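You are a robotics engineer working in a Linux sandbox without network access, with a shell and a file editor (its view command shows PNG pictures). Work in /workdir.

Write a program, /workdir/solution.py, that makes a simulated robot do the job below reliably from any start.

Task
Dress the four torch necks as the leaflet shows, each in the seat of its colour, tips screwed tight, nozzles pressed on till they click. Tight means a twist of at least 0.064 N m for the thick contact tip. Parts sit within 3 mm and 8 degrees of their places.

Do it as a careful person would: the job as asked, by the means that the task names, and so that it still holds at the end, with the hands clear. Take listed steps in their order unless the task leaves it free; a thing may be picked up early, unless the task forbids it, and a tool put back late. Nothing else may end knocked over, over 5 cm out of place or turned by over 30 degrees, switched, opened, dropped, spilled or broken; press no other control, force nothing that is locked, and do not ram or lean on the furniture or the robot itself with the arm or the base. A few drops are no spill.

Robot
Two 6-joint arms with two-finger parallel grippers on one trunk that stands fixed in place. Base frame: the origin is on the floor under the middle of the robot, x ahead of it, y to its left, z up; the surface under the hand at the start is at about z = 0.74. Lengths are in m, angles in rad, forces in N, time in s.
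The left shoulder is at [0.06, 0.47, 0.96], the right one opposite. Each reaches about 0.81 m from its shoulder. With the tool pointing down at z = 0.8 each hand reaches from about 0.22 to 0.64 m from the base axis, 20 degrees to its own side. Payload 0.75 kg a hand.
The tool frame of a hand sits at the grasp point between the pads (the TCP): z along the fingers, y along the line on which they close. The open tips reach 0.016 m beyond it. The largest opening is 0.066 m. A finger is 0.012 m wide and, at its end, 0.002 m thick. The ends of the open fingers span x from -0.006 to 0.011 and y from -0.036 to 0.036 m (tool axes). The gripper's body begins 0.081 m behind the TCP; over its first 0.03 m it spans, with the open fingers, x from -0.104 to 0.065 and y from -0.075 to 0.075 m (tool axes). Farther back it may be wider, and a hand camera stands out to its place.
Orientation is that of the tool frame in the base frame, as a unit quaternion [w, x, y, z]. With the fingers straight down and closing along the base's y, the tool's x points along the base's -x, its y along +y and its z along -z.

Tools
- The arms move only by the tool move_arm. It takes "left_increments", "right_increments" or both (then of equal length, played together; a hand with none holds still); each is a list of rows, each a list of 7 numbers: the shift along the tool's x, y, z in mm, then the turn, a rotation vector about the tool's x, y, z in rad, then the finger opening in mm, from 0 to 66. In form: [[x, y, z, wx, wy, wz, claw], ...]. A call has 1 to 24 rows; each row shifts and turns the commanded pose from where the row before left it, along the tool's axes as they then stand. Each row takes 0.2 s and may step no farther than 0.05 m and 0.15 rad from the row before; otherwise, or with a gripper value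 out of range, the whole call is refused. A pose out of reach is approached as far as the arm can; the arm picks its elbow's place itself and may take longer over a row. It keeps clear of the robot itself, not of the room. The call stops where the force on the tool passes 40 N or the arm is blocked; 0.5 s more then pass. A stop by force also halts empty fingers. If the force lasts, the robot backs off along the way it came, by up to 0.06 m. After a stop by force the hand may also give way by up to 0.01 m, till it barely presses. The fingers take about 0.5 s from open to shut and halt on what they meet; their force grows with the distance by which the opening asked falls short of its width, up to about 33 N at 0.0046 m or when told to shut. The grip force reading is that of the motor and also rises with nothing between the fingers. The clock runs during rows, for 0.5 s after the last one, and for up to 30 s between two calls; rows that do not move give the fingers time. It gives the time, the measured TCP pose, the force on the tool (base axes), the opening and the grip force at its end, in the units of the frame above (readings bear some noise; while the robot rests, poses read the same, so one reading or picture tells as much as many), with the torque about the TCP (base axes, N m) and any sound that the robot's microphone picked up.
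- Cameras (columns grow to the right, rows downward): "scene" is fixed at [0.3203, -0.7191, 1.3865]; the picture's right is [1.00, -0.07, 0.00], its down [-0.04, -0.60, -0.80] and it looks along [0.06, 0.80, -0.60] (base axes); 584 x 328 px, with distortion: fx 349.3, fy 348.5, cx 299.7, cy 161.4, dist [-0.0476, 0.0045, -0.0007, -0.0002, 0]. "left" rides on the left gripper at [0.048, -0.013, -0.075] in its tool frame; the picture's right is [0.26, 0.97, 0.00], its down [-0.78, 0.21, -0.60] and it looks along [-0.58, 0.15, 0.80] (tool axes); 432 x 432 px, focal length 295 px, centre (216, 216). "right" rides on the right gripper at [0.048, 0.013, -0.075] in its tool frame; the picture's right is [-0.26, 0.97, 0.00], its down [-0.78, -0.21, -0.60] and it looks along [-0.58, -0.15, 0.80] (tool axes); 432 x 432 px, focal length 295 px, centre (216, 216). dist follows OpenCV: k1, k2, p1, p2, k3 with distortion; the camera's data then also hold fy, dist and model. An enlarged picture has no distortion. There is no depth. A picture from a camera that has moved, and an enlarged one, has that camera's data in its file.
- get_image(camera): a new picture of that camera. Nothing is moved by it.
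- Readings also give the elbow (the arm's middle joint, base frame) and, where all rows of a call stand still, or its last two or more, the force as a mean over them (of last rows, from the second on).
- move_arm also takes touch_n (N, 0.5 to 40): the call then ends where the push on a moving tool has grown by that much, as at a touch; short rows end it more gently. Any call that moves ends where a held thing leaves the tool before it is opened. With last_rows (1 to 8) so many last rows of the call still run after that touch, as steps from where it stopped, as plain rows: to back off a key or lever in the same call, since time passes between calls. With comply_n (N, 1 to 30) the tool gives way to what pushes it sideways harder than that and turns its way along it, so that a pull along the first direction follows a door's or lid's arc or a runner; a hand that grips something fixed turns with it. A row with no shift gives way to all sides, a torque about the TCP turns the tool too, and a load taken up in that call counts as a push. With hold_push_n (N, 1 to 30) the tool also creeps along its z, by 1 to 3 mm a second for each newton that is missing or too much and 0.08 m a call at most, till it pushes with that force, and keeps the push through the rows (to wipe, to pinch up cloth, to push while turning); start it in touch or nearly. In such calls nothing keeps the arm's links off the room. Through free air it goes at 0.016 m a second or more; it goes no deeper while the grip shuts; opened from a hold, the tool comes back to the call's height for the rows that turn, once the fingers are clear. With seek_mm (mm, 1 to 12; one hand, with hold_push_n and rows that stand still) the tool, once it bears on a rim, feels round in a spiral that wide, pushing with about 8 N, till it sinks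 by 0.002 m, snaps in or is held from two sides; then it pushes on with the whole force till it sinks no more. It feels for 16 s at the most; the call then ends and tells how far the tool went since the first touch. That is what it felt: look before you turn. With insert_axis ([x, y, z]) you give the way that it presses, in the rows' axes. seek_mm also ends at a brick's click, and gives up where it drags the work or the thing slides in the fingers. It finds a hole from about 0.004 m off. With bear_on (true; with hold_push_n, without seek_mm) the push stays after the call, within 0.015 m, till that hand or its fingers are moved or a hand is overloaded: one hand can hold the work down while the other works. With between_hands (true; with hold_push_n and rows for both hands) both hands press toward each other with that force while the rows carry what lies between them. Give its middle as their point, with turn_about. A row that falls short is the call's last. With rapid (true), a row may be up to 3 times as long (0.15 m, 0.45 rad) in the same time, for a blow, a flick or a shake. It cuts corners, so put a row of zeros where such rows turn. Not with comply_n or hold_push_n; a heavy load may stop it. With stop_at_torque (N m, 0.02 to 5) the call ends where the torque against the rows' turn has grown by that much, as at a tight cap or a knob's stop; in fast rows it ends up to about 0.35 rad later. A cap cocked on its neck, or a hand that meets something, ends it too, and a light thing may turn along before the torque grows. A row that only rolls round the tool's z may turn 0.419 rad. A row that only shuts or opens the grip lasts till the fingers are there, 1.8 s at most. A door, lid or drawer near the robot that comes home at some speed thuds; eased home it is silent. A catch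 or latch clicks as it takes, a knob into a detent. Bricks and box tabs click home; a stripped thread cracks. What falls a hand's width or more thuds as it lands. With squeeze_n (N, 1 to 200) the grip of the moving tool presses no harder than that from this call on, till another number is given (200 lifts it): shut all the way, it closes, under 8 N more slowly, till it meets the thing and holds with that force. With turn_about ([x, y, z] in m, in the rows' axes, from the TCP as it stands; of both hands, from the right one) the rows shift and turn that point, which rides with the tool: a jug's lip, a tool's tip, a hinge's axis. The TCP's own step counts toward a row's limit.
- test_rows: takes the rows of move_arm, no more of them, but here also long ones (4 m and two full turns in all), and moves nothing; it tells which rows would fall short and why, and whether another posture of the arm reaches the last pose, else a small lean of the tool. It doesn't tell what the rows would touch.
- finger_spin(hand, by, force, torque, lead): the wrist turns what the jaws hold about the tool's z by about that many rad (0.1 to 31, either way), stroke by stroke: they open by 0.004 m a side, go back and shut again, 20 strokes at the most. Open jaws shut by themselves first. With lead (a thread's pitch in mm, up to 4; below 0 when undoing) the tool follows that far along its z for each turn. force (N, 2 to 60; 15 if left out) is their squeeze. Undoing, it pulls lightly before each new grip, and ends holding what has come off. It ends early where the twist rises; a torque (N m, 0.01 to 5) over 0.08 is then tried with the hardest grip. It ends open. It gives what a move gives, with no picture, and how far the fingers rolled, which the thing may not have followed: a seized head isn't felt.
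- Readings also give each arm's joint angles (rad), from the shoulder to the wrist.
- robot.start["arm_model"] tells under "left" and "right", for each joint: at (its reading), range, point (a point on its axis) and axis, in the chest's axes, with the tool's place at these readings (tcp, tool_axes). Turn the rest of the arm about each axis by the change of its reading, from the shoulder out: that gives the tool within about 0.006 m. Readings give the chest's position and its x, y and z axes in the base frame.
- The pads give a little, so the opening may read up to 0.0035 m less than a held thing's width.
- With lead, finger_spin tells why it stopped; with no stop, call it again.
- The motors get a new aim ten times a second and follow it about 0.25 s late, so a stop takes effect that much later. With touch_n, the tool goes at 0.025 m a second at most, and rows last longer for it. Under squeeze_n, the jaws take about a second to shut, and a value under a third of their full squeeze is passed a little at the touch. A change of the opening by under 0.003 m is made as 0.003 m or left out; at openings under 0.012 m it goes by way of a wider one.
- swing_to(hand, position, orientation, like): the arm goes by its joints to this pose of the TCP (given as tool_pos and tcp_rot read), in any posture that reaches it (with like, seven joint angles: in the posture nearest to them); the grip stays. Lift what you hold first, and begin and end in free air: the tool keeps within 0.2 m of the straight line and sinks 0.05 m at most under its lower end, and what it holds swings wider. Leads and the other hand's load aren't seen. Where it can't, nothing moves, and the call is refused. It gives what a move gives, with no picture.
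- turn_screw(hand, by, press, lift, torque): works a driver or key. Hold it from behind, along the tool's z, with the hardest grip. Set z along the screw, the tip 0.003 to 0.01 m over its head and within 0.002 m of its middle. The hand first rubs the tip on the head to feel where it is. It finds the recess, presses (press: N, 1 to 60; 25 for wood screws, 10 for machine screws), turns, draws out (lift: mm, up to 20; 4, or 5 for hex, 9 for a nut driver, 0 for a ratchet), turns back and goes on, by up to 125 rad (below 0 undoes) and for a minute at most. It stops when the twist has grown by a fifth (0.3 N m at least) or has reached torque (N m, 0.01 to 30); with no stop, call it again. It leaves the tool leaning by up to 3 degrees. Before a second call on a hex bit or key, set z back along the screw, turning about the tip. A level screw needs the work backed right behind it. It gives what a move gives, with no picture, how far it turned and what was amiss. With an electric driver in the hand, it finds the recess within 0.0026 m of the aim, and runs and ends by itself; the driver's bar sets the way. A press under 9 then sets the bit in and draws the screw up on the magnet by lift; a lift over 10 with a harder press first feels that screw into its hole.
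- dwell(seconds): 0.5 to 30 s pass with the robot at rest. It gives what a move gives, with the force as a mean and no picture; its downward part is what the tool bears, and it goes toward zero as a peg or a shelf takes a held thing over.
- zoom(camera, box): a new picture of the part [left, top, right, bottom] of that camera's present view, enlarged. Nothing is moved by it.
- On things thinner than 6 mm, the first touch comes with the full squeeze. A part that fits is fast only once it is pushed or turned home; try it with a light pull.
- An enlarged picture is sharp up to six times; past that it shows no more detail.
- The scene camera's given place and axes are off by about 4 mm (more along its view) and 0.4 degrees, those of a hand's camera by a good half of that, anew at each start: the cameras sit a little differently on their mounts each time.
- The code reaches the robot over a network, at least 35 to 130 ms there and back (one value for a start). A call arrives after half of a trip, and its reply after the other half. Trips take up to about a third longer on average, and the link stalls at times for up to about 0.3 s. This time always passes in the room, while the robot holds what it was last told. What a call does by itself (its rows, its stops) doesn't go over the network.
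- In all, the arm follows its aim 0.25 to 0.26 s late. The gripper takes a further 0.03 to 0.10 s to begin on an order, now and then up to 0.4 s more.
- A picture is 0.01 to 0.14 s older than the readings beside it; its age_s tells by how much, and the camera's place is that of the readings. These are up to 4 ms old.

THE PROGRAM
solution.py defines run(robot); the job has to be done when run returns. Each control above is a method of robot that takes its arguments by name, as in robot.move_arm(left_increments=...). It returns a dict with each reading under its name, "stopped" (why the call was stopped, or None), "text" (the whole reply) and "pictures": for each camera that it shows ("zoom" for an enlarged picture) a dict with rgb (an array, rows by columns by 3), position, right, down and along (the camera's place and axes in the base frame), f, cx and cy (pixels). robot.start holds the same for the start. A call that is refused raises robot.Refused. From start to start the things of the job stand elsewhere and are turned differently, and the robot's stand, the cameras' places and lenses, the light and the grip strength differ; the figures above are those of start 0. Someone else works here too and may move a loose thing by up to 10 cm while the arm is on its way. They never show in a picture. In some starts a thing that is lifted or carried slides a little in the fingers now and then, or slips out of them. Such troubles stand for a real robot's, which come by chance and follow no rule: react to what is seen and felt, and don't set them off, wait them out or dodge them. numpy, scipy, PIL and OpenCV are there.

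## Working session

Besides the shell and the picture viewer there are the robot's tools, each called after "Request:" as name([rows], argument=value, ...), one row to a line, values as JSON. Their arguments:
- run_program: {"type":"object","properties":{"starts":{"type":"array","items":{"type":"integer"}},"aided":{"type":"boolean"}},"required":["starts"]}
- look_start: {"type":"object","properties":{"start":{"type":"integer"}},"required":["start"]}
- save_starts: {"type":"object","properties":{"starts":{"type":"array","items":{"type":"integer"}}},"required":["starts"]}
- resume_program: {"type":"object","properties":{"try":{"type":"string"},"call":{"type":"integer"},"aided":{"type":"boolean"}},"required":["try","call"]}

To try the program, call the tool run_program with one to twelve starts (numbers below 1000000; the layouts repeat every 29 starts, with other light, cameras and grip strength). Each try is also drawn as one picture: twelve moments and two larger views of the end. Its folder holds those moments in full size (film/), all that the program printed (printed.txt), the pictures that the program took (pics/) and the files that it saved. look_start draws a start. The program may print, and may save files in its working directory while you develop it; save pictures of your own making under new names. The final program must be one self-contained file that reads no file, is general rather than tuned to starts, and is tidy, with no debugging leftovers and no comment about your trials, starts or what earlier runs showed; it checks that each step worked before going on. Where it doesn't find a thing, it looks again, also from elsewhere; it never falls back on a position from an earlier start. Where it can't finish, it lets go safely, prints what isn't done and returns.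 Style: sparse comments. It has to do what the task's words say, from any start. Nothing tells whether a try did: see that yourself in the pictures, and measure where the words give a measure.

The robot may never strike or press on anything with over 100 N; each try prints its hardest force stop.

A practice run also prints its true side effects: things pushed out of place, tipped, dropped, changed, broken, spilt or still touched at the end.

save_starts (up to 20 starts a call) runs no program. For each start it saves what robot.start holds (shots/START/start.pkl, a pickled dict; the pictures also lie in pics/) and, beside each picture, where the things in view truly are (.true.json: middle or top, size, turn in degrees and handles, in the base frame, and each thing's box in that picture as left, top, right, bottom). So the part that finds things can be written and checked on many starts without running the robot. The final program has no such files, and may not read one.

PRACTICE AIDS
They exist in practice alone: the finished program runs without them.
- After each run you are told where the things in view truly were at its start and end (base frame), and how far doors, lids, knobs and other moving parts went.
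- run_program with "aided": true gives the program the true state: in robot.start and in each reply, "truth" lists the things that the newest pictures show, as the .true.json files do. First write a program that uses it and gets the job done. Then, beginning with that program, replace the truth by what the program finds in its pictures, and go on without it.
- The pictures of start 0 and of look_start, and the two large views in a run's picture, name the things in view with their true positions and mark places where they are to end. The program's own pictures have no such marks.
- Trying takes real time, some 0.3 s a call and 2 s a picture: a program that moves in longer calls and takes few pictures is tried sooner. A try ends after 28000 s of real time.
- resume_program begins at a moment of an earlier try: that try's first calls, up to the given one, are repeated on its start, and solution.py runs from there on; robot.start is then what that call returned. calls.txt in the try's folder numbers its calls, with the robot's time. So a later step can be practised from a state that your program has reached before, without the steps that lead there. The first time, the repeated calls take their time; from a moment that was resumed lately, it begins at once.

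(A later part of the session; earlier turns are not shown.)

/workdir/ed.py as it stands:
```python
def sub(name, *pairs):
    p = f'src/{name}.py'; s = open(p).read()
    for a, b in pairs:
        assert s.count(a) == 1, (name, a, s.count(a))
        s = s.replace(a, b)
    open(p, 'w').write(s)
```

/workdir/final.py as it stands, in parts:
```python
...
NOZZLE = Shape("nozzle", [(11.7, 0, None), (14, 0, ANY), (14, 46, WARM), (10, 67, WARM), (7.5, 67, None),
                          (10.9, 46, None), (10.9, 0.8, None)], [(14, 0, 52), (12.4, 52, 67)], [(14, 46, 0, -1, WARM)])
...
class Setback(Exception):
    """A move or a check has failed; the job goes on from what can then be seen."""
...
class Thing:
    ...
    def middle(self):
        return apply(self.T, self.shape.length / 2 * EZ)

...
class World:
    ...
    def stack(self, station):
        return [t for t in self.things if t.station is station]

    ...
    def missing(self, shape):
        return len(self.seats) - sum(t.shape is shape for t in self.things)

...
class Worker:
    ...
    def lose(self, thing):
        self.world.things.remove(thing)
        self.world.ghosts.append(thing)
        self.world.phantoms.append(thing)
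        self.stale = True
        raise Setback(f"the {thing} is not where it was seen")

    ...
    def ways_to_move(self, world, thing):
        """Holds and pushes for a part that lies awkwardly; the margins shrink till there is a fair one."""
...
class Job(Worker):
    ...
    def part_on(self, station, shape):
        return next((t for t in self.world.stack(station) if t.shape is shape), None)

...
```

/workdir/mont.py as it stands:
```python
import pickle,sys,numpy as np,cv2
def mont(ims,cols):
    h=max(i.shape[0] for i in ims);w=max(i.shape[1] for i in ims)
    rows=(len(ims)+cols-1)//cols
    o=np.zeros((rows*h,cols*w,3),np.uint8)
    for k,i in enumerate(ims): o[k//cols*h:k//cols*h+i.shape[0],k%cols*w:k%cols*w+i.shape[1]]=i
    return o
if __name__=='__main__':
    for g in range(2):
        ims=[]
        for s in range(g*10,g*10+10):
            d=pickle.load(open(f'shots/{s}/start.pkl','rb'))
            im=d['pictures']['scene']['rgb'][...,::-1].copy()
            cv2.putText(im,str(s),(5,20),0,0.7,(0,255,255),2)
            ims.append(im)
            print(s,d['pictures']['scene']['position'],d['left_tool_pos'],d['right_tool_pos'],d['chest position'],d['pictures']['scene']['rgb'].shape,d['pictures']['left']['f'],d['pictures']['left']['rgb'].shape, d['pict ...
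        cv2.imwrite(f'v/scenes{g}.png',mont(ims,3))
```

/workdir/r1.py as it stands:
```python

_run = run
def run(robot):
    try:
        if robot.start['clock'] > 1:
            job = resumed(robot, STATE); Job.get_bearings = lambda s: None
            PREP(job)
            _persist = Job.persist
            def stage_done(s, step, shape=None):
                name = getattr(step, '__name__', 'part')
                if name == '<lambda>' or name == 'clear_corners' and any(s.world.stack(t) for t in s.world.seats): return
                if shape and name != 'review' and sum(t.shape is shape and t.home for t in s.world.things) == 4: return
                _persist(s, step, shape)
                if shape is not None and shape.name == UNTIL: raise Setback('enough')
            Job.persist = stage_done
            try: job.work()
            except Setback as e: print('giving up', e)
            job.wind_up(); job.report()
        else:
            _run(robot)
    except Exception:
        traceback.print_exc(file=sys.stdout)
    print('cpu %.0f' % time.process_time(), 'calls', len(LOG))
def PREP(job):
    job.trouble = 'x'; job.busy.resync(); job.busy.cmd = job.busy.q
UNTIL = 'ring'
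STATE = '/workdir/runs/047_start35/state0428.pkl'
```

```bash
cd /workdir; R=runs/056_start67; cut -c1-190 $R/notes.txt | head -60
```

```text
#1456 2819 DRAG nozzle [-49. -29. 754.] right cost 1.9 tilt 38 az 9 op 27 skew 0.0 q [  36   32  119 -103   18   54] from [-53. -57. 753.] to [-77. -53. 755.]
#1459 2853   table nozzle 0.92/249 [-4.5  0.8 77.3]
#1470 2867   table nozzle 0.19/142 [16.5  3.9 31.6]
#1484 2894 SURVEY [('n', -88, -22)] leaflet [152.  33.]
#1484 2894 DRAG nozzle [-88. -22. 754.] right cost 2.8 tilt 26 az -75 op 0 skew 0.0 q [  47   53   68  -20   76 -107] from [-85.  16. 746.] to [-90. -47. 746.]
#1488 2925   table nozzle 0.44/251 [   8.6   -0.6 -141.9]
#1500 2942   table nozzle 0.00/0 [-5.9  1.3  0. ]
#1513 2963 SURVEY [('n', -87, -83)] leaflet [152.  33.]
#1513 2963 TAKE nozzle [-87. -83. 754.] right cost 1.4 tilt 5 az -51 op 51 skew 0.7 q [ 30  34 102  -6  45 -91]
#1516 2974   table nozzle 0.48/250 [  2.   -0.4 -36.1]
#1522 2982 !! SETBACK the nozzle is not where it was seen < lose take relocate fetch step
#1522 2982   width 31.6
#1522 2982 RECOVER
#1537 3008 SURVEY [('n', -82, -82)] leaflet [152.  33.]
#1537 3008 TAKE nozzle [-82. -82. 754.] right cost 1.1 tilt 22 az -55 op 39 skew 0.3 q [ 37  37 100 -28  50 -65]
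#1540 3019   table nozzle 0.48/249 [  1.4  -0.4 -45.6]
#1548 3028 !! SETBACK the nozzle is not where it was seen < lose take relocate fetch step
#1548 3028   width 28.6
#1548 3028 RECOVER
#1568 3072   locate target 0.88/219 [-0.5  0.7  0.2]
#1568 3072   UNSEEN nozzle 0.10/212 proud 0.0 home False
#1602 3125   locate target 0.94/196 [-0.5  0.7  0.1]
#1602 3125   UNSEEN nozzle 0.14/325 proud 0.0 home False
#1605 3128   locate target 0.78/718 [-0.4  0.5  0.5]
#1605 3128   askew nozzle 0.50/404 [ -6.7   1.3 105.9]
#1608 3138   locate target 0.66/716 [-1.1  0.8  1.2]
#1608 3138   askew nozzle 0.93/264 [ 0.1 -0.9 95. ]
#1611 3147   locate target 0.65/637 [1.6 0.6 0.2]
#1611 3147   askew nozzle 0.93/254 [-2.9 -0.5 96.7]
#1614 3157   locate target 0.85/676 [ 0.8 -0.1  0.3]
#1614 3157   askew nozzle 0.48/448 [ -7.4   1.8 117.8]
#1614 3157 SURVEY [('n', -76, -82)] leaflet [152.  33.]
#1614 3157 INSPECT nozzle [-76. -82. 754.]
#1616 3170   table nozzle 0.87/252 [-1.8 -0.9 44.4]
#1616 3170   table nozzle 0.31/252 [-0.2 -0.   6.4]
#1616 3170 TAKE nozzle [-76. -83. 754.] right cost 1.0 tilt 10 az -14 op 34 skew 0.0 q [ 30  33 105 -10  37 -67]
#1618 3176   table nozzle 0.71/252 [ 0.1 -0.   2.9]
#1627 3187   width 27.3
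#1627 3187 SETDOWN nozzle
#1628 3187   hand nozzle 0.83/228 [ 0.2 -0.1  2.1  0.1  0.4 -1.3] 
#1638 3203   sink [-0.6  0.2 -1.7] F [-2.7, -2.8, 1.4] op 0.0273
#1638 3203   letgo [-208.   15.  754.] err [-0.4  0.2 -1.4] op 0.0273 clicks 3
#1640 3206 INSPECT nozzle [-214.   48.  754.]
#1642 3208   table nozzle 0.41/249 [ 5.7  1.3 42.2]
#1642 3208 TAKE nozzle [-210.   49.  754.] right cost 0.0 tilt 22 az -78 op 35 skew 0.0 q [ 59  43  87 -14  68 -33]
#1645 3214   table nozzle 0.40/249 [ 0.7  0.1 10.1]
#1657 3228   width 26.7
#1657 3228 SETDOWN nozzle
#1658 3228   hand nozzle 0.93/224 [ -1.7   0.   -0.2  -3.7 -13.1   9.1] 
#1658 3228 !! SETBACK there is no free spot for the nozzle < find_spot set_down to_rail run <module>
#1658 3228 SETDOWN nozzle
#1659 3228   hand nozzle 0.93/223 [ 0.   0.  -0.  -0.1  0.4  0.2] 
#1659 3228 !! SETBACK there is no free spot for the nozzle < find_spot set_down to_rail run <module>
#1659 3228 SETDOWN nozzle
#1660 3228   hand nozzle 0.93/223 [-0.  -0.   0.   0.  -0.2 -0. ] 
#1660 3228 !! SETBACK there is no free spot for the nozzle < find_spot set_down to_rail run <module>
#1661 3228   hand nozzle 0.91/224 [ 0.   0.  -0.   0.   0.1 -0. ] 
#1661 3228 PUT nozzle the white seat right az 15 q [ 50  38  95  70 -35 -47]
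#1666 3237   hand nozzle 0.84/321 [ 0.3 -0.1 -0.4 -0.5  1.5  1.1] 
#1666 3237   locate target 0.99/88 [-0.2  0.8  0.1]
```

```bash
cd /workdir && python - <<'E'
from ed import sub
sub('skills',('''        if not 0.75 * width < arm.width < width + (0.0008 if hold.skew else 0.0025):
            self.lose(thing)
''','''        if hold.skew and arm.width > width + 0.0008:
            self.stale = True
            raise Setback(f"the {thing} does not turn square between the fingers")
        if not 0.75 * width < arm.width < width + 0.0025:
            self.lose(thing)
'''),
('''    def ways_to_move(self, world, thing):
        """Holds and pushes for a part that lies awkwardly; the margins shrink till there is a fair one."""
''','''    def way_to_move(self, world, thing):
        """The best hold or push for a part that lies awkwardly; the margins shrink till there is a fair one."""
'''),
('''            ways += [(hold.cost + 2 * daring, daring, hold, end) for hold, end in found]
            if min(way[0] for way in ways) < 5:
                break
        return sorted(ways, key=lambda way: way[0])
''','''            ways += [Way(hold.cost + 2 * daring, daring, hold, end) for hold, end in found]
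            if min(way.cost for way in ways) < 5:
                break
        return min(ways, key=lambda way: way.cost)
'''),
('self.ways_to_move(self.world, thing)[0]','self.way_to_move(self.world, thing)'),
('''ANY_GRASP = np.zeros((2, 1))
''','''ANY_GRASP = np.zeros((2, 1))
Way = collections.namedtuple("Way", "cost daring hold end")
'''))
sub('job',('''            now, then = (self.ways_to_move(world, thing)[0][0] for world in (self.world, later))
            if now < then + 0.3 * (thing.middle[0] > 0) - 0.1:
''','''            now, then = (self.way_to_move(world, thing) for world in (self.world, later))
            if now.cost < then.cost + 0.3 * (thing.middle[0] > 0) + (then.end is not None) - 0.1:
'''),
('''            if self.world.missing(shape) and self.world.stack(seat):
''','''            if self.world.missing(shape) and self.world.stack(seat) and not self.part_on(seat, NOZZLE):
'''))
E
./mk r1.py; cat src/{kin,view,shapes,world,arm,bench,parts,find,plan,skills,job}.py > final.py; awk 'length>120{print FILENAME":"FNR}' final.py; wc -l final.py; grep -n "#" final.py | cut -c1-150; sed -n 1,30p final.py
python - <<'E'
import ast,collections,builtins
src=open('/workdir/final.py').read(); T=ast.parse(src)
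names=collections.Counter(n.id for n in ast.walk(T) if isinstance(n,ast.Name) and isinstance(n.ctx,ast.Load))
attrs=collections.Counter(n.attr for n in ast.walk(T) if isinstance(n,ast.Attribute) and isinstance(n.ctx,ast.Load))
defs=set()
for n in ast.walk(T):
    if isinstance(n,(ast.FunctionDef,ast.ClassDef)):
        defs.add(n.name)
        if not names[n.name] and not attrs[n.name] and not n.name.startswith('__'): print('unused def',n.name)
    if isinstance(n,ast.Name) and isinstance(n.ctx,ast.Store):
        defs.add(n.id)
        if not names[n.id] and n.id!='_': print('unused name',n.id,n.lineno)
    if isinstance(n,ast.arg): defs.add(n.arg)
    if isinstance(n,ast.ExceptHandler) and n.name: defs.add(n.name)
    if isinstance(n,(ast.Import,ast.ImportFrom)):
        for a in n.names:
            k=a.asname or a.name; defs.add(k)
            if not names[k]: print('unused import',k)
    if isinstance(n,ast.Attribute) and isinstance(n.ctx,ast.Store) and not attrs[n.attr]: print('unused attr',n.attr,n.lineno)
print('undefined',[k for k in names if k not in defs and not hasattr(builtins,k)])
for f in ast.walk(T):
    if isinstance(f,ast.FunctionDef):
        L={n.id for n in ast.walk(f) if isinstance(n,ast.Name) and isinstance(n.ctx,ast.Load)}
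        for n in ast.walk(f):
            if isinstance(n,ast.Name) and isinstance(n.ctx,ast.Store) and n.id not in L and n.id!='_': print('local unused',f.name,n.id)
        for a in f.args.args:
            if a.arg not in L and a.arg!='self': print('arg unused',f.name,a.arg)
E
```

```text
2514 final.py
349:# The world frame has the base's heights, its origin under the middle of the rail and y along the rail.
461:# A finger's cross-sections in the tool frame: z, the range of x, the range of y beyond half the opening.
464:# Boxes of the right gripper's body: slide, camera, bracket, wrist.
467:# Balls round the gripper (centre, radius) that are to stay off the front edge (x, z) of the robot's deck.
537:# A fit or a plan that has no solution raises ValueError.
608:        # Things that were not found where expected, and those of them that are still kept clear of.
687:    # Spread of the errors: joint offsets, base pose, tool pose, sag of shoulder, elbow and wrist.
806:            # No call ends near the straight wrist, from where the arm might go on in its other posture.
1281:    # A lying diffuser shows no turn in the maps, but is lighter than the table on all sides.
1288:# Kinds of part and whether they stand: as they are laid out, and as they may fall.
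1418:        # The wrist passes its straight posture with all other joints at rest.
1472:# Heights of a part's lower end above the neck's: just clear of it, starting to fit closely, and at rest.
1603:        # A shallow pinch from well to the side will do for dragging, though not for lifting.
2032:            # The thread may take the tip with a jolt, or out of the fingers.
2182:# Places on the table that are looked at: always, and while a part is missing.
"""Dresses four torch necks: seats them by colour, then fits rings, diffusers, contact tips and nozzles.

Each arm is calibrated against the rail with its own camera. Parts are found and checked by fitting their outlines
to the pictures, and every move is planned against a model of the bench.
"""
import collections
import contextlib
import copy
import functools
import itertools

import numpy as np
import cv2
from scipy.optimize import linear_sum_assignment
from scipy.spatial import ConvexHull
from scipy.spatial.transform import Rotation

HANDS = ("left", "right")
SIGN = {"left": np.array([-1, 1, 1, -1, 1, -1.0]), "right": np.ones(6)}
SHOULDER = {"left": np.array([0.06, 0.47, 0.96]), "right": np.array([0.06, -0.47, 0.96])}
Q_LOW = np.array([-3.05, -1.81, 0.04, -3.05, -1.83, -3.05])
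Q_HIGH = np.array([3.05, 1.22, 3.10, 3.05, 2.19, 3.05])
ELBOW_X, UPPER, FORE, HAND = 0.0595, 0.3, 0.3, 0.1998
EX, EY, EZ = np.eye(3)


def unit(v):
    return np.asarray(v, float) / np.linalg.norm(v, axis=-1, keepdims=True)


unused name SPREAD 688
unused name SLACK 690
unused name DEAD 691
unused name TRUST 692
unused name STIFFNESS 693
unused name DROOP 694
unused name CELL 1204
undefined []
arg unused edges eye
arg unused edges pitch
local unused look azimuth
```

```bash
cd /workdir && cat src/{kin,view,shapes,world,arm,bench,parts,find,plan,skills,job}.py > solution.py && python -m py_compile solution.py && wc solution.py && cmp solution.py final.py; grep -n "open(\|import " solution.py | head -30
```

```text
  2514  16265 123397 solution.py
6:import collections
7:import contextlib
8:import copy
9:import functools
10:import itertools
12:import numpy as np
13:import cv2
14:from scipy.optimize import linear_sum_assignment
15:from scipy.spatial import ConvexHull
16:from scipy.spatial.transform import Rotation
```

Request:
run_program(starts=[20,21,22,23,24,25,26,27,28,69], aided=false)

```text
start 20: the program ran to its end; ended at 2981 s after 1635 calls; force stops 0; side effects: none; picture: runs/057_start20/film.png
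truly, at the start (base frame, m): white torch neck middle [0.5, 0.265, 0.811], turned -70.0 degrees; insulator ring middle [0.455, 0.17, 0.745], turned 137.0 degrees; gas diffuser middle [0.326, -0.057, 0.749], turned 96.0 degrees; blue torch neck middle [0.36, 0.265, 0.811], turned -125.0 degrees; insulator ring middle [0.584, 0.193, 0.745], turned -19.0 degrees; gas diffuser middle [0.377, -0.058, 0.749], turned -118.0 degrees; red torch neck middle [0.57, 0.265, 0.811], turned -30.0 degrees; insulator ring middle [0.407, -0.181, 0.745], turned -175.0 degrees; gas diffuser middle [0.395, -0.127, 0.749], turned -137.0 degrees; green torch neck middle [0.43, 0.265, 0.811], turned -90.0 degrees; insulator ring middle [0.292, 0.021, 0.745], turned 118.0 degrees; gas diffuser middle [0.323, -0.282, 0.749], turned 173.0 degrees; thick contact tip middle [0.465, -0.042, 0.746], turned -165.0 degrees; wide gas nozzle middle [0.322, 0.087, 0.754], turned -147.0 degrees; thick contact tip middle [0.626, -0.156, 0.746], turned 127.0 degrees; wide gas nozzle middle [0.4, -0.252, 0.754], turned 96.0 degrees
truly, at the end (base frame, m): white torch neck middle [0.525, 0.128, 0.819], turned -90.0 degrees; insulator ring middle [0.525, 0.128, 0.842], turned 70.0 degrees; blue torch neck middle [0.525, 0.056, 0.819], turned -90.0 degrees; insulator ring middle [0.525, 0.056, 0.842], turned 27.0 degrees; red torch neck middle [0.525, -0.016, 0.819], turned -90.0 degrees; insulator ring middle [0.525, -0.015, 0.842], turned -113.0 degrees; green torch neck middle [0.525, -0.088, 0.819], turned 89.0 degrees; insulator ring middle [0.525, -0.088, 0.842], turned 85.0 degrees; thick contact tip middle [0.525, -0.088, 0.895], turned -97.0 degrees; wide gas nozzle middle [0.525, 0.128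, 0.881], turned 130.0 degrees; thick contact tip middle [0.525, 0.056, 0.895], turned 176.0 degrees; wide gas nozzle middle [0.525, -0.015, 0.881], turned -165.0 degrees; wide gas nozzle middle [0.525, 0.056, 0.881], turned -149.0 degrees; thick contact tip middle [0.525, 0.128, 0.895], turned 132.0 degrees; wide gas nozzle middle [0.525, -0.088, 0.88], turned -96.0 degrees; yellow roll box middle [0.335, -0.44, 0.755], turned -82.0 degrees
All four necks are dressed.

start 21: the program ran to its end; ended at 3223 s after 1755 calls; force stops 0; side effects: none; picture: runs/057_start21/film.png
truly, at the start (base frame, m): white torch neck middle [0.5, 0.265, 0.811], turned -70.0 degrees; insulator ring middle [0.322, 0.338, 0.745], turned 146.0 degrees; gas diffuser middle [0.361, -0.115, 0.749], turned 82.0 degrees; blue torch neck middle [0.36, 0.265, 0.811], turned -125.0 degrees; insulator ring middle [0.519, 0.208, 0.745], turned 158.0 degrees; gas diffuser middle [0.289, -0.203, 0.749], turned -21.0 degrees; red torch neck middle [0.57, 0.265, 0.811], turned -30.0 degrees; insulator ring middle [0.344, -0.017, 0.745], turned 175.0 degrees; gas diffuser middle [0.288, 0.006, 0.749], turned 89.0 degrees; green torch neck middle [0.43, 0.265, 0.811], turned -90.0 degrees; insulator ring middle [0.336, -0.247, 0.745], turned 96.0 degrees; gas diffuser middle [0.573, -0.259, 0.749], turned -104.0 degrees; thick contact tip middle [0.423, -0.187, 0.746], turned 66.0 degrees; wide gas nozzle middle [0.451, 0.02, 0.754], turned -115.0 degrees; thick contact tip middle [0.407, -0.102, 0.746], turned -148.0 degrees; wide gas nozzle middle [0.619, -0.07, 0.754], turned -77.0 degrees
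truly, at the end (base frame, m): white torch neck middle [0.525, 0.128, 0.819], turned -91.0 degrees; insulator ring middle [0.525, 0.128, 0.842], turned -112.0 degrees; blue torch neck middle [0.525, 0.056, 0.819], turned -91.0 degrees; insulator ring middle [0.525, 0.056, 0.842], turned -154.0 degrees; red torch neck middle [0.525, -0.016, 0.819], turned -91.0 degrees; insulator ring middle [0.525, -0.088, 0.842], turned 156.0 degrees; green torch neck middle [0.525, -0.088, 0.819], turned 89.0 degrees; insulator ring middle [0.525, -0.015, 0.842], turned -5.0 degrees; wide gas nozzle middle [0.525, 0.128, 0.881], turned 156.0 degrees; thick contact tip middle [0.525, -0.088, 0.895], turned -169.0 degrees; wide gas nozzle middle [0.525, -0.015, 0.881], turned 151.0 degrees; thick contact tip middle [0.525, 0.056, 0.895], turned 149.0 degrees; wide gas nozzle middle [0.525, -0.088, 0.88], turned -141.0 degrees; thick contact tip middle [0.525, 0.128, 0.895], turned 111.0 degrees; wide gas nozzle middle [0.525, 0.056, 0.88], turned -145.0 degrees; yellow roll box middle [0.335, -0.44, 0.755], turned -82.0 degrees
setback: the nozzle is not where it was seen
setback: the nozzle is not where it was seen
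setback: out of reach
All four necks are dressed.

start 22: the program ran to its end; ended at 2665 s after 1431 calls; force stops 0; side effects: none; picture: runs/057_start22/film.png
truly, at the start (base frame, m): white torch neck middle [0.45, 0.115, 0.811], turned -70.0 degrees; insulator ring middle [0.3, -0.031, 0.745], turned 163.0 degrees; gas diffuser middle [0.541, -0.284, 0.749], turned 157.0 degrees; blue torch neck middle [0.31, 0.115, 0.811], turned -125.0 degrees; insulator ring middle [0.378, -0.334, 0.745], turned -66.0 degrees; gas diffuser middle [0.275, -0.29, 0.749], turned -7.0 degrees; red torch neck middle [0.52, 0.115, 0.811], turned -30.0 degrees; insulator ring middle [0.248, -0.047, 0.745], turned -172.0 degrees; gas diffuser middle [0.347, -0.269, 0.749], turned -34.0 degrees; green torch neck middle [0.38, 0.115, 0.811], turned -90.0 degrees; insulator ring middle [0.416, -0.245, 0.745], turned -51.0 degrees; gas diffuser middle [0.554, -0.165, 0.749], turned -97.0 degrees; thick contact tip middle [0.356, 0.239, 0.746], turned 140.0 degrees; wide gas nozzle middle [0.439, -0.35, 0.754], turned -171.0 degrees; thick contact tip middle [0.558, -0.082, 0.746], turned 88.0 degrees; wide gas nozzle middle [0.481, -0.413, 0.754], turned -110.0 degrees
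truly, at the end (base frame, m): white torch neck middle [0.475, -0.022, 0.819], turned -91.0 degrees; blue torch neck middle [0.475, -0.094, 0.819], turned -90.0 degrees; insulator ring middle [0.475, -0.238, 0.842], turned 71.0 degrees; red torch neck middle [0.475, -0.166, 0.819], turned -91.0 degrees; green torch neck middle [0.475, -0.238, 0.819], turned -91.0 degrees; thick contact tip middle [0.475, -0.238, 0.895], turned -171.0 degrees; wide gas nozzle middle [0.475, -0.094, 0.88], turned -161.0 degrees; wide gas nozzle middle [0.476, -0.022, 0.881], turned -110.0 degrees; wide gas nozzle middle [0.475, -0.166, 0.881], turned -153.0 degrees; wide gas nozzle middle [0.475, -0.238, 0.881], turned -153.0 degrees; yellow roll box middle [0.285, -0.59, 0.755], turned -82.0 degrees; yellow hose plug middle [0.29, 0.34, 0.747], turned -180.0 degrees; blue hose plug middle [0.245, 0.34, 0.747], turned -180.0 degrees; red hose plug middle [0.335, 0.34, 0.747], turned -180.0 degrees; black signal plug middle [0.38, 0.341, 0.747], turned 178.0 degrees; shipping label middle [0.5, -0.635, 0.815], turned -90.0 degrees
All four necks are dressed.

start 23: the program ran to its end; ended at 2809 s after 1533 calls; force stops 1, the hardest at 40 N; side effects: none; picture: runs/057_start23/film.png
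truly, at the start (base frame, m): white torch neck middle [0.45, 0.115, 0.811], turned -70.0 degrees; insulator ring middle [0.314, 0.204, 0.745], turned -23.0 degrees; gas diffuser middle [0.357, -0.378, 0.749], turned 44.0 degrees; blue torch neck middle [0.31, 0.115, 0.811], turned -125.0 degrees; insulator ring middle [0.275, -0.162, 0.745], turned -47.0 degrees; gas diffuser middle [0.275, -0.31, 0.749], turned 142.0 degrees; red torch neck middle [0.52, 0.115, 0.811], turned -30.0 degrees; insulator ring middle [0.447, 0.211, 0.745], turned 52.0 degrees; gas diffuser middle [0.297, -0.239, 0.749], turned -94.0 degrees; green torch neck middle [0.38, 0.115, 0.811], turned -90.0 degrees; insulator ring middle [0.526, 0.036, 0.745], turned -109.0 degrees; gas diffuser middle [0.56, -0.318, 0.749], turned -93.0 degrees; thick contact tip middle [0.591, 0.196, 0.746], turned 82.0 degrees; wide gas nozzle middle [0.501, -0.377, 0.754], turned 85.0 degrees; thick contact tip middle [0.432, -0.401, 0.746], turned 132.0 degrees; wide gas nozzle middle [0.361, -0.439, 0.754], turned 31.0 degrees
truly, at the end (base frame, m): white torch neck middle [0.475, -0.022, 0.819], turned -91.0 degrees; insulator ring middle [0.475, -0.022, 0.842], turned 105.0 degrees; blue torch neck middle [0.475, -0.094, 0.819], turned -91.0 degrees; insulator ring middle [0.475, -0.238, 0.842], turned 45.0 degrees; gas diffuser middle [0.475, -0.166, 0.873], turned -101.0 degrees; red torch neck middle [0.475, -0.166, 0.819], turned -91.0 degrees; insulator ring middle [0.475, -0.094, 0.842], turned 27.0 degrees; green torch neck middle [0.475, -0.238, 0.819], turned -90.0 degrees; thick contact tip middle [0.475, -0.238, 0.895], turned -122.0 degrees; wide gas nozzle middle [0.475, -0.238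, 0.88], turned -149.0 degrees; wide gas nozzle middle [0.475, -0.166, 0.881], turned -160.0 degrees; thick contact tip middle [0.475, -0.166, 0.895], turned -133.0 degrees; wide gas nozzle middle [0.475, -0.022, 0.88], turned 141.0 degrees; wide gas nozzle middle [0.475, -0.094, 0.881], turned -160.0 degrees; yellow roll box middle [0.285, -0.59, 0.755], turned -82.0 degrees; yellow hose plug middle [0.29, 0.34, 0.747], turned -180.0 degrees
setback: the ring does not go onto the blue seat
setback: stopped in row 1 (right hand): the force on the tool passed its limit at 40 N (the readings are from after the stop); the commanded pose is now the measured one
All four necks are dressed.

start 24: the program ran to its end; ended at 2687 s after 1416 calls; force stops 0; side effects: none; picture: runs/057_start24/film.png
truly, at the start (base frame, m): white torch neck middle [0.5, 0.365, 0.811], turned -70.0 degrees; insulator ring middle [0.288, 0.421, 0.745], turned -33.0 degrees; gas diffuser middle [0.587, -0.097, 0.749], turned 34.0 degrees; blue torch neck middle [0.36, 0.365, 0.811], turned -125.0 degrees; insulator ring middle [0.4, -0.192, 0.745], turned 94.0 degrees; gas diffuser middle [0.598, 0.014, 0.749], turned -23.0 degrees; red torch neck middle [0.57, 0.365, 0.811], turned -30.0 degrees; insulator ring middle [0.38, 0.113, 0.745], turned 88.0 degrees; gas diffuser middle [0.317, 0.086, 0.749], turned -141.0 degrees; green torch neck middle [0.43, 0.365, 0.811], turned -90.0 degrees; insulator ring middle [0.325, -0.021, 0.745], turned 102.0 degrees; gas diffuser middle [0.291, 0.041, 0.749], turned 156.0 degrees; thick contact tip middle [0.448, -0.019, 0.746], turned 79.0 degrees; wide gas nozzle middle [0.657, -0.135, 0.754], turned 61.0 degrees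; thick contact tip middle [0.497, 0.284, 0.746], turned -168.0 degrees; wide gas nozzle middle [0.305, -0.109, 0.754], turned -68.0 degrees
truly, at the end (base frame, m): insulator ring middle [0.525, 0.084, 0.842], turned 24.0 degrees; blue torch neck middle [0.525, 0.156, 0.819], turned -90.0 degrees; insulator ring middle [0.525, 0.012, 0.842], turned -174.0 degrees; red torch neck middle [0.525, 0.084, 0.819], turned 89.0 degrees; insulator ring middle [0.525, 0.156, 0.842], turned 61.0 degrees; green torch neck middle [0.525, 0.012, 0.819], turned 89.0 degrees; thick contact tip middle [0.525, 0.012, 0.895], turned -126.0 degrees; wide gas nozzle middle [0.525, 0.085, 0.881], turned -148.0 degrees; thick contact tip middle [0.525, 0.156, 0.895], turned 122.0 degrees; wide gas nozzle middle [0.525, 0.156, 0.88], turned -161.0 degrees; wide gas nozzle middle [0.525, 0.012, 0.88], turned -129.0 degrees; thick contact tip middle [0.525, 0.084, 0.895], turned 131.0 degrees; blue tip box middle [0.33, -0.438, 0.752], turned -96.0 degrees; yellow roll box middle [0.335, -0.34, 0.755], turned -82.0 degrees; orange nozzle box middle [0.425, -0.425, 0.755], turned -86.0 degrees; brown carton left bottom flap middle [0.363, -0.59, 0.748], turned to 0.0 degrees (shut 90.0, open 0.0)
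truly, parts that move: brown carton left bottom flap turns from 90 (shut) to 0 (open) degrees: 0 at the start, 0 to 0 on the way, 0 at the end
All four necks are dressed.

start 25: the program ran to its end; ended at 2755 s after 1447 calls; force stops 0; side effects: none; picture: runs/057_start25/film.png
truly, at the start (base frame, m): white torch neck middle [0.45, 0.015, 0.811], turned -70.0 degrees; insulator ring middle [0.345, -0.072, 0.745], turned 165.0 degrees; gas diffuser middle [0.405, -0.502, 0.749], turned 65.0 degrees; blue torch neck middle [0.31, 0.015, 0.811], turned -125.0 degrees; insulator ring middle [0.381, 0.152, 0.745], turned -25.0 degrees; gas diffuser middle [0.492, -0.53, 0.749], turned 119.0 degrees; red torch neck middle [0.52, 0.015, 0.811], turned -30.0 degrees; insulator ring middle [0.377, -0.444, 0.745], turned 59.0 degrees; gas diffuser middle [0.601, -0.29, 0.749], turned -112.0 degrees; green torch neck middle [0.38, 0.015, 0.811], turned -90.0 degrees; insulator ring middle [0.269, -0.171, 0.745], turned 172.0 degrees; gas diffuser middle [0.316, -0.563, 0.749], turned 128.0 degrees; thick contact tip middle [0.596, -0.071, 0.746], turned -126.0 degrees; wide gas nozzle middle [0.545, -0.254, 0.754], turned 82.0 degrees; thick contact tip middle [0.373, 0.075, 0.746], turned -6.0 degrees; wide gas nozzle middle [0.575, -0.457, 0.754], turned 35.0 degrees
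truly, at the end (base frame, m): white torch neck middle [0.475, -0.122, 0.819], turned -91.0 degrees; insulator ring middle [0.475, -0.193, 0.842], turned -142.0 degrees; blue torch neck middle [0.475, -0.194, 0.819], turned -90.0 degrees; insulator ring middle [0.475, -0.122, 0.842], turned -111.0 degrees; gas diffuser middle [0.475, -0.122, 0.873], turned -152.0 degrees; red torch neck middle [0.475, -0.266, 0.819], turned 89.0 degrees; insulator ring middle [0.475, -0.266, 0.842], turned 178.0 degrees; green torch neck middle [0.475, -0.338, 0.819], turned -91.0 degrees; insulator ring middle [0.475, -0.338, 0.842], turned -34.0 degrees; gas diffuser middle [0.475, -0.194, 0.873], turned -61.0 degrees; wide gas nozzle middle [0.475, -0.122, 0.881], turned -174.0 degrees; thick contact tip middle [0.475, -0.122, 0.895], turned 125.0 degrees; wide gas nozzle middle [0.475, -0.266, 0.881], turned -169.0 degrees; thick contact tip middle [0.475, -0.338, 0.895], turned -90.0 degrees; wide gas nozzle middle [0.475, -0.338, 0.881], turned -160.0 degrees; thick contact tip middle [0.475, -0.194, 0.895], turned 178.0 degrees
setback: the ring is not where it was seen
All four necks are dressed.

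start 26: the program ran to its end; ended at 2838 s after 1535 calls; force stops 0; side effects: none; picture: runs/057_start26/film.png
truly, at the start (base frame, m): white torch neck middle [0.5, 0.265, 0.811], turned -70.0 degrees; insulator ring middle [0.322, 0.355, 0.745], turned 12.0 degrees; gas diffuser middle [0.622, -0.244, 0.749], turned 66.0 degrees; blue torch neck middle [0.36, 0.265, 0.811], turned -125.0 degrees; insulator ring middle [0.442, -0.228, 0.745], turned 37.0 degrees; gas diffuser middle [0.285, -0.175, 0.749], turned 72.0 degrees; red torch neck middle [0.57, 0.265, 0.811], turned -30.0 degrees; insulator ring middle [0.615, 0.077, 0.745], turned 68.0 degrees; gas diffuser middle [0.364, 0.051, 0.749], turned -100.0 degrees; green torch neck middle [0.43, 0.265, 0.811], turned -90.0 degrees; insulator ring middle [0.609, 0.192, 0.745], turned -50.0 degrees; gas diffuser middle [0.372, -0.266, 0.749], turned 2.0 degrees; thick contact tip middle [0.38, 0.34, 0.746], turned 71.0 degrees; wide gas nozzle middle [0.302, -0.029, 0.754], turned -144.0 degrees; thick contact tip middle [0.419, -0.141, 0.746], turned -55.0 degrees; wide gas nozzle middle [0.376, -0.047, 0.754], turned 82.0 degrees
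truly, at the end (base frame, m): white torch neck middle [0.525, 0.128, 0.819], turned 89.0 degrees; insulator ring middle [0.525, -0.016, 0.842], turned -35.0 degrees; blue torch neck middle [0.525, 0.056, 0.819], turned 88.0 degrees; insulator ring middle [0.525, -0.088, 0.842], turned 60.0 degrees; red torch neck middle [0.525, -0.016, 0.819], turned -90.0 degrees; insulator ring middle [0.525, 0.128, 0.842], turned 40.0 degrees; green torch neck middle [0.525, -0.088, 0.819], turned 90.0 degrees; insulator ring middle [0.525, 0.056, 0.842], turned -32.0 degrees; thick contact tip middle [0.525, 0.128, 0.895], turned 164.0 degrees; wide gas nozzle middle [0.525, -0.088, 0.88], turned -133.0 degrees; wide gas nozzle middle [0.525, 0.056, 0.881], turned -175.0 degrees; thick contact tip middle [0.525, -0.088, 0.895], turned -135.0 degrees; wide gas nozzle middle [0.525, 0.128, 0.88], turned -135.0 degrees; wide gas nozzle middle [0.524, -0.016, 0.881], turned -158.0 degrees; yellow roll box middle [0.335, -0.44, 0.755], turned -82.0 degrees; blue hose plug middle [0.295, 0.49, 0.747], turned -180.0 degrees
setback: the nozzle is not where it was seen
All four necks are dressed.

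start 27: the program ran to its end; ended at 2767 s after 1450 calls; force stops 0; side effects: none; picture: runs/057_start27/film.png
truly, at the start (base frame, m): white torch neck middle [0.5, 0.365, 0.811], turned -70.0 degrees; insulator ring middle [0.5, 0.452, 0.745], turned 42.0 degrees; gas diffuser middle [0.353, 0.028, 0.749], turned 75.0 degrees; blue torch neck middle [0.36, 0.365, 0.811], turned -125.0 degrees; insulator ring middle [0.467, 0.016, 0.745], turned -154.0 degrees; gas diffuser middle [0.403, -0.113, 0.749], turned -64.0 degrees; red torch neck middle [0.57, 0.365, 0.811], turned -30.0 degrees; insulator ring middle [0.463, -0.051, 0.745], turned -87.0 degrees; gas diffuser middle [0.289, 0.017, 0.749], turned -101.0 degrees; green torch neck middle [0.43, 0.365, 0.811], turned -90.0 degrees; insulator ring middle [0.35, 0.258, 0.745], turned -160.0 degrees; gas diffuser middle [0.448, -0.112, 0.749], turned 32.0 degrees; thick contact tip middle [0.307, 0.066, 0.746], turned -138.0 degrees; wide gas nozzle middle [0.622, -0.027, 0.754], turned 39.0 degrees; thick contact tip middle [0.409, -0.019, 0.746], turned -150.0 degrees; wide gas nozzle middle [0.459, 0.088, 0.754], turned 62.0 degrees
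truly, at the end (base frame, m): white torch neck middle [0.525, 0.228, 0.819], turned -92.0 degrees; insulator ring middle [0.525, 0.228, 0.842], turned -23.0 degrees; blue torch neck middle [0.525, 0.156, 0.819], turned 89.0 degrees; insulator ring middle [0.525, 0.084, 0.842], turned -177.0 degrees; red torch neck middle [0.525, 0.084, 0.819], turned 89.0 degrees; insulator ring middle [0.525, 0.012, 0.842], turned -61.0 degrees; green torch neck middle [0.525, 0.012, 0.819], turned 89.0 degrees; insulator ring middle [0.525, 0.156, 0.842], turned 50.0 degrees; wide gas nozzle middle [0.526, 0.085, 0.881], turned -136.0 degrees; thick contact tip middle [0.525, 0.012, 0.895], turned -137.0 degrees; wide gas nozzle middle [0.526, 0.228, 0.881], turned 122.0 degrees; wide gas nozzle middle [0.525, 0.155, 0.881], turned -112.0 degrees; thick contact tip middle [0.525, 0.084, 0.895], turned 131.0 degrees; wide gas nozzle middle [0.525, 0.012, 0.881], turned -143.0 degrees; blue tip box middle [0.33, -0.438, 0.752], turned -96.0 degrees; yellow roll box middle [0.335, -0.34, 0.755], turned -82.0 degrees
All four necks are dressed.

start 28: the program ran to its end; ended at 2860 s after 1537 calls; force stops 0; side effects: none; picture: runs/057_start28/film.png
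truly, at the start (base frame, m): white torch neck middle [0.5, 0.365, 0.811], turned -70.0 degrees; insulator ring middle [0.438, 0.272, 0.745], turned 60.0 degrees; gas diffuser middle [0.314, 0.059, 0.749], turned -13.0 degrees; insulator ring middle [0.438, -0.001, 0.745], turned 58.0 degrees; gas diffuser middle [0.418, -0.113, 0.749], turned 68.0 degrees; red torch neck middle [0.57, 0.365, 0.811], turned -30.0 degrees; insulator ring middle [0.532, 0.302, 0.745], turned -85.0 degrees; gas diffuser middle [0.283, -0.055, 0.749], turned 119.0 degrees; green torch neck middle [0.43, 0.365, 0.811], turned -90.0 degrees; insulator ring middle [0.361, -0.021, 0.745], turned 168.0 degrees; gas diffuser middle [0.637, -0.179, 0.749], turned 178.0 degrees; thick contact tip middle [0.364, 0.169, 0.746], turned 92.0 degrees; wide gas nozzle middle [0.453, 0.152, 0.754], turned 56.0 degrees; wide gas nozzle middle [0.522, -0.071, 0.754], turned -44.0 degrees; thick contact tip middle [0.356, -0.144, 0.746], turned 11.0 degrees; wide gas nozzle middle [0.596, 0.017, 0.754], turned 127.0 degrees
truly, at the end (base frame, m): white torch neck middle [0.525, 0.228, 0.819], turned -90.0 degrees; insulator ring middle [0.525, 0.156, 0.842], turned -5.0 degrees; blue torch neck middle [0.525, 0.156, 0.819], turned 90.0 degrees; insulator ring middle [0.525, 0.228, 0.842], turned 98.0 degrees; red torch neck middle [0.525, 0.084, 0.819], turned 89.0 degrees; insulator ring middle [0.525, 0.012, 0.842], turned -1.0 degrees; green torch neck middle [0.525, 0.012, 0.819], turned 89.0 degrees; insulator ring middle [0.525, 0.084, 0.842], turned 177.0 degrees; wide gas nozzle middle [0.526, 0.227, 0.881], turned 143.0 degrees; wide gas nozzle middle [0.526, 0.013, 0.881], turned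 -135.0 degrees; thick contact tip middle [0.525, 0.012, 0.895], turned -135.0 degrees; wide gas nozzle middle [0.526, 0.084, 0.881], turned 174.0 degrees; wide gas nozzle middle [0.525, 0.156, 0.881], turned -159.0 degrees; blue tip box middle [0.33, -0.438, 0.752], turned -96.0 degrees; yellow roll box middle [0.335, -0.34, 0.755], turned -82.0 degrees; blue hose plug middle [0.295, 0.59, 0.747], turned -180.0 degrees
All four necks are dressed.

start 69: the program ran to its end; ended at 2753 s after 1453 calls; force stops 0; side effects: none; picture: runs/057_start69/film.png
truly, at the start (base frame, m): white torch neck middle [0.5, 0.065, 0.811], turned -70.0 degrees; insulator ring middle [0.341, -0.029, 0.745], turned -18.0 degrees; gas diffuser middle [0.642, -0.335, 0.749], turned 22.0 degrees; blue torch neck middle [0.36, 0.065, 0.811], turned -125.0 degrees; insulator ring middle [0.619, -0.06, 0.745], turned 138.0 degrees; gas diffuser middle [0.363, -0.173, 0.749], turned 96.0 degrees; red torch neck middle [0.57, 0.065, 0.811], turned -30.0 degrees; insulator ring middle [0.593, -0.403, 0.745], turned 50.0 degrees; gas diffuser middle [0.625, -0.141, 0.749], turned 139.0 degrees; green torch neck middle [0.43, 0.065, 0.811], turned -90.0 degrees; insulator ring middle [0.419, -0.007, 0.745], turned 79.0 degrees; gas diffuser middle [0.544, -0.363, 0.749], turned -78.0 degrees; thick contact tip middle [0.285, -0.177, 0.746], turned 107.0 degrees; wide gas nozzle middle [0.401, -0.452, 0.754], turned 44.0 degrees; thick contact tip middle [0.325, -0.121, 0.746], turned 103.0 degrees; wide gas nozzle middle [0.561, -0.482, 0.754], turned 141.0 degrees
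truly, at the end (base frame, m): white torch neck middle [0.525, -0.072, 0.819], turned -91.0 degrees; insulator ring middle [0.525, -0.216, 0.842], turned -61.0 degrees; gas diffuser middle [0.525, -0.144, 0.873], turned 59.0 degrees; blue torch neck middle [0.525, -0.144, 0.819], turned -91.0 degrees; insulator ring middle [0.525, -0.072, 0.842], turned 65.0 degrees; red torch neck middle [0.525, -0.216, 0.819], turned -90.0 degrees; green torch neck middle [0.525, -0.288, 0.819], turned -91.0 degrees; insulator ring middle [0.525, -0.288, 0.842], turned 60.0 degrees; gas diffuser middle [0.525, -0.072, 0.873], turned 166.0 degrees; thick contact tip middle [0.525, -0.144, 0.895], turned -136.0 degrees; wide gas nozzle middle [0.525, -0.072, 0.88], turned -178.0 degrees; thick contact tip middle [0.525, -0.072, 0.895], turned 118.0 degrees; wide gas nozzle middle [0.525, -0.288, 0.88], turned -160.0 degrees; thick contact tip middle [0.525, -0.288, 0.895], turned -171.0 degrees; wide gas nozzle middle [0.524, -0.216, 0.881], turned -160.0 degrees; yellow roll box middle [0.335, -0.64, 0.755], turned -82.0 degrees
All four necks are dressed.
```

```bash
cd /workdir && ls runs/057_start20 runs/057_start20/film && for s in 20 21 22 23 24 25 26 27 28 69; do echo "== $s"; cat runs/057_start$s/printed.txt | cut -c1-200; done; cat mm.py
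```

```text
runs/057_start20:
calls.txt
film
film.png
pics
printed.txt
solution.py

runs/057_start20/film:
00_0s.png
01_49s.png
02_111s.png
03_265s.png
04_450s.png
05_706s.png
06_964s.png
07_1187s.png
08_1464s.png
09_2002s.png
10_2466s.png
11_2981s.png
== 20
All four necks are dressed.
== 21
setback: the nozzle is not where it was seen
setback: the nozzle is not where it was seen
setback: out of reach
All four necks are dressed.
== 22
All four necks are dressed.
== 23
setback: the ring does not go onto the blue seat
setback: stopped in row 1 (right hand): the force on the tool passed its limit at 40 N (the readings are from after the stop); the commanded pose is now the measured one
All four necks are dressed.
== 24
All four necks are dressed.
== 25
setback: the ring is not where it was seen
All four necks are dressed.
== 26
setback: the nozzle is not where it was seen
All four necks are dressed.
== 27
All four necks are dressed.
== 28
All four necks are dressed.
== 69
All four necks are dressed.
import sys,cv2,glob
from mont import mont
# usage: mm.py out cols scale files...
out,cols,sc=sys.argv[1],int(sys.argv[2]),float(sys.argv[3]); ims=[]
for p in sys.argv[4:]:
    for f in sorted(glob.glob(p)):
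        im=cv2.imread(f)
        n=max(1,round(im.shape[1]/im.shape[0])) if f.endswith('jpg') else 1
        w=im.shape[1]//n
        for k in range(n):
            s=cv2.resize(im[:,k*w:(k+1)*w],None,fx=sc*432/im.shape[0],fy=sc*432/im.shape[0],interpolation=cv2.INTER_AREA)
            cv2.putText(s,f.split('/')[-1][:-4],(3,14),0,0.45,(0,0,255),1); ims.append(s)
cv2.imwrite('v/'+out+'.jpg',mont(ims,cols),[1,88])
```

View /workdir/runs/057_start23/film.png

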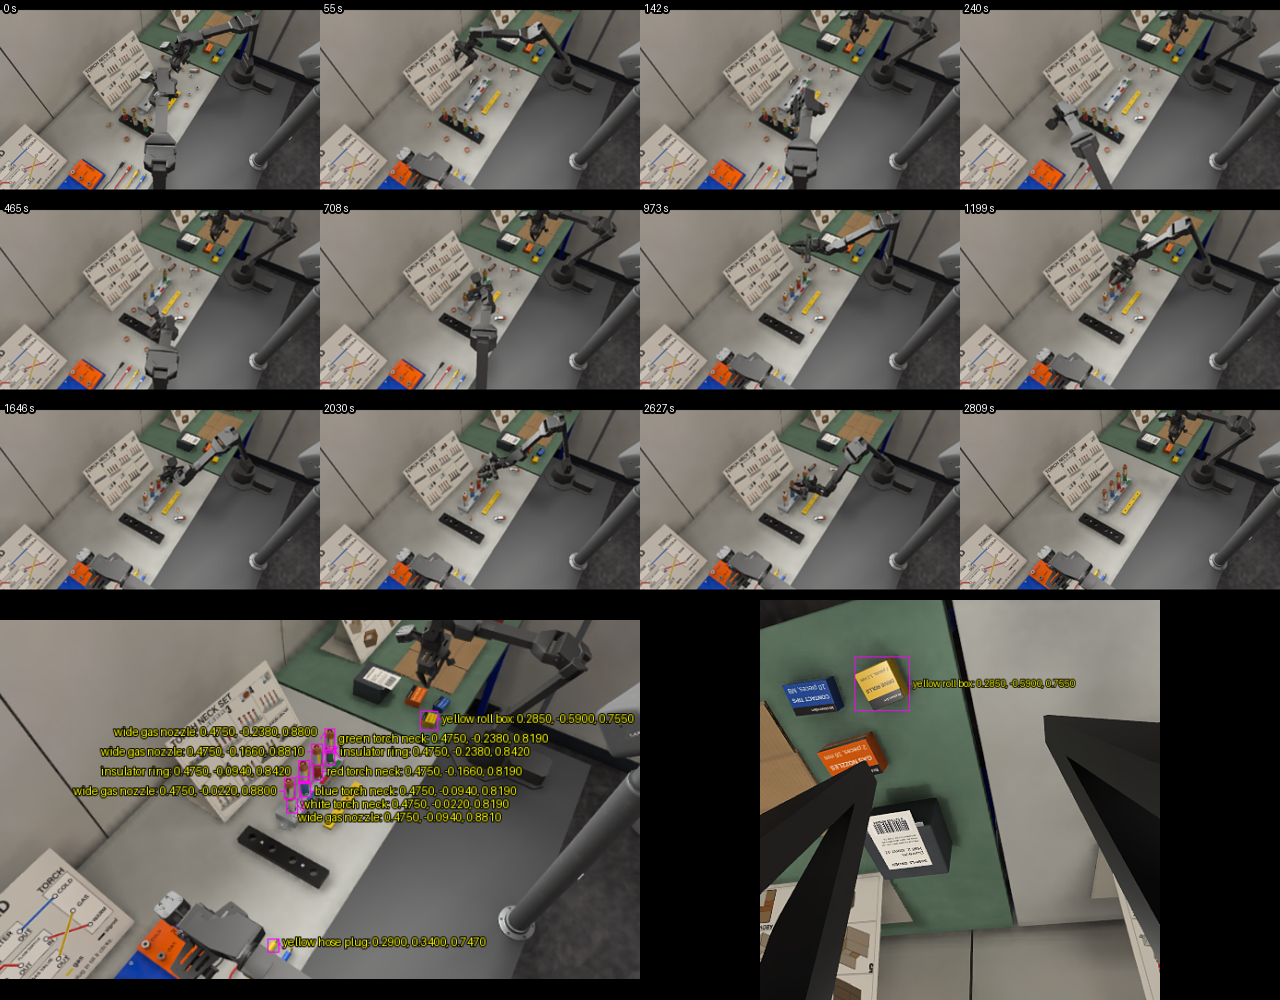

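```bash
cd /workdir && python - <<'E'
import cv2,glob,numpy as np
ims=[]
for s in [20,21,22,23,24,25,26,27,28,69]:
    f=sorted(glob.glob(f'runs/057_start{s}/film/*.png'))[-1]
    im=cv2.imread(f); print(s,im.shape, sorted(glob.glob(f'runs/057_start{s}/pics/*.png'))[-4:])
    im=cv2.resize(im,(640,360)); cv2.putText(im,str(s),(5,25),0,0.8,(0,0,255),2); ims.append(im)
ims+= [np.zeros_like(ims[0])]*2
cv2.imwrite('v/a.jpg',np.vstack([np.hstack(ims[i:i+3]) for i in range(0,12,3)]),[1,90])
E
```

```text
20 (400, 640, 3) ['runs/057_start20/pics/981_left.png', 'runs/057_start20/pics/990_left.png', 'runs/057_start20/pics/994_left.png', 'runs/057_start20/pics/995_zoom.png']
21 (400, 640, 3) ['runs/057_start21/pics/932_left.png', 'runs/057_start21/pics/933_zoom.png', 'runs/057_start21/pics/968_left.png', 'runs/057_start21/pics/969_zoom.png']
22 (400, 640, 3) ['runs/057_start22/pics/984_right.png', 'runs/057_start22/pics/985_zoom.png', 'runs/057_start22/pics/987_right.png', 'runs/057_start22/pics/988_zoom.png']
23 (400, 640, 3) ['runs/057_start23/pics/950_right.png', 'runs/057_start23/pics/951_zoom.png', 'runs/057_start23/pics/986_right.png', 'runs/057_start23/pics/987_zoom.png']
24 (400, 640, 3) ['runs/057_start24/pics/953_right.png', 'runs/057_start24/pics/954_zoom.png', 'runs/057_start24/pics/997_right.png', 'runs/057_start24/pics/998_zoom.png']
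25 (400, 640, 3) ['runs/057_start25/pics/992_left.png', 'runs/057_start25/pics/993_zoom.png', 'runs/057_start25/pics/995_left.png', 'runs/057_start25/pics/996_zoom.png']
26 (400, 640, 3) ['runs/057_start26/pics/951_right.png', 'runs/057_start26/pics/952_zoom.png', 'runs/057_start26/pics/998_right.png', 'runs/057_start26/pics/999_zoom.png']
27 (400, 640, 3) ['runs/057_start27/pics/951_left.png', 'runs/057_start27/pics/952_zoom.png', 'runs/057_start27/pics/998_left.png', 'runs/057_start27/pics/999_zoom.png']
28 (400, 640, 3) ['runs/057_start28/pics/942_right.png', 'runs/057_start28/pics/943_zoom.png', 'runs/057_start28/pics/986_right.png', 'runs/057_start28/pics/987_zoom.png']
69 (400, 640, 3) ['runs/057_start69/pics/960_right.png', 'runs/057_start69/pics/961_zoom.png', 'runs/057_start69/pics/963_right.png', 'runs/057_start69/pics/964_zoom.png']
```

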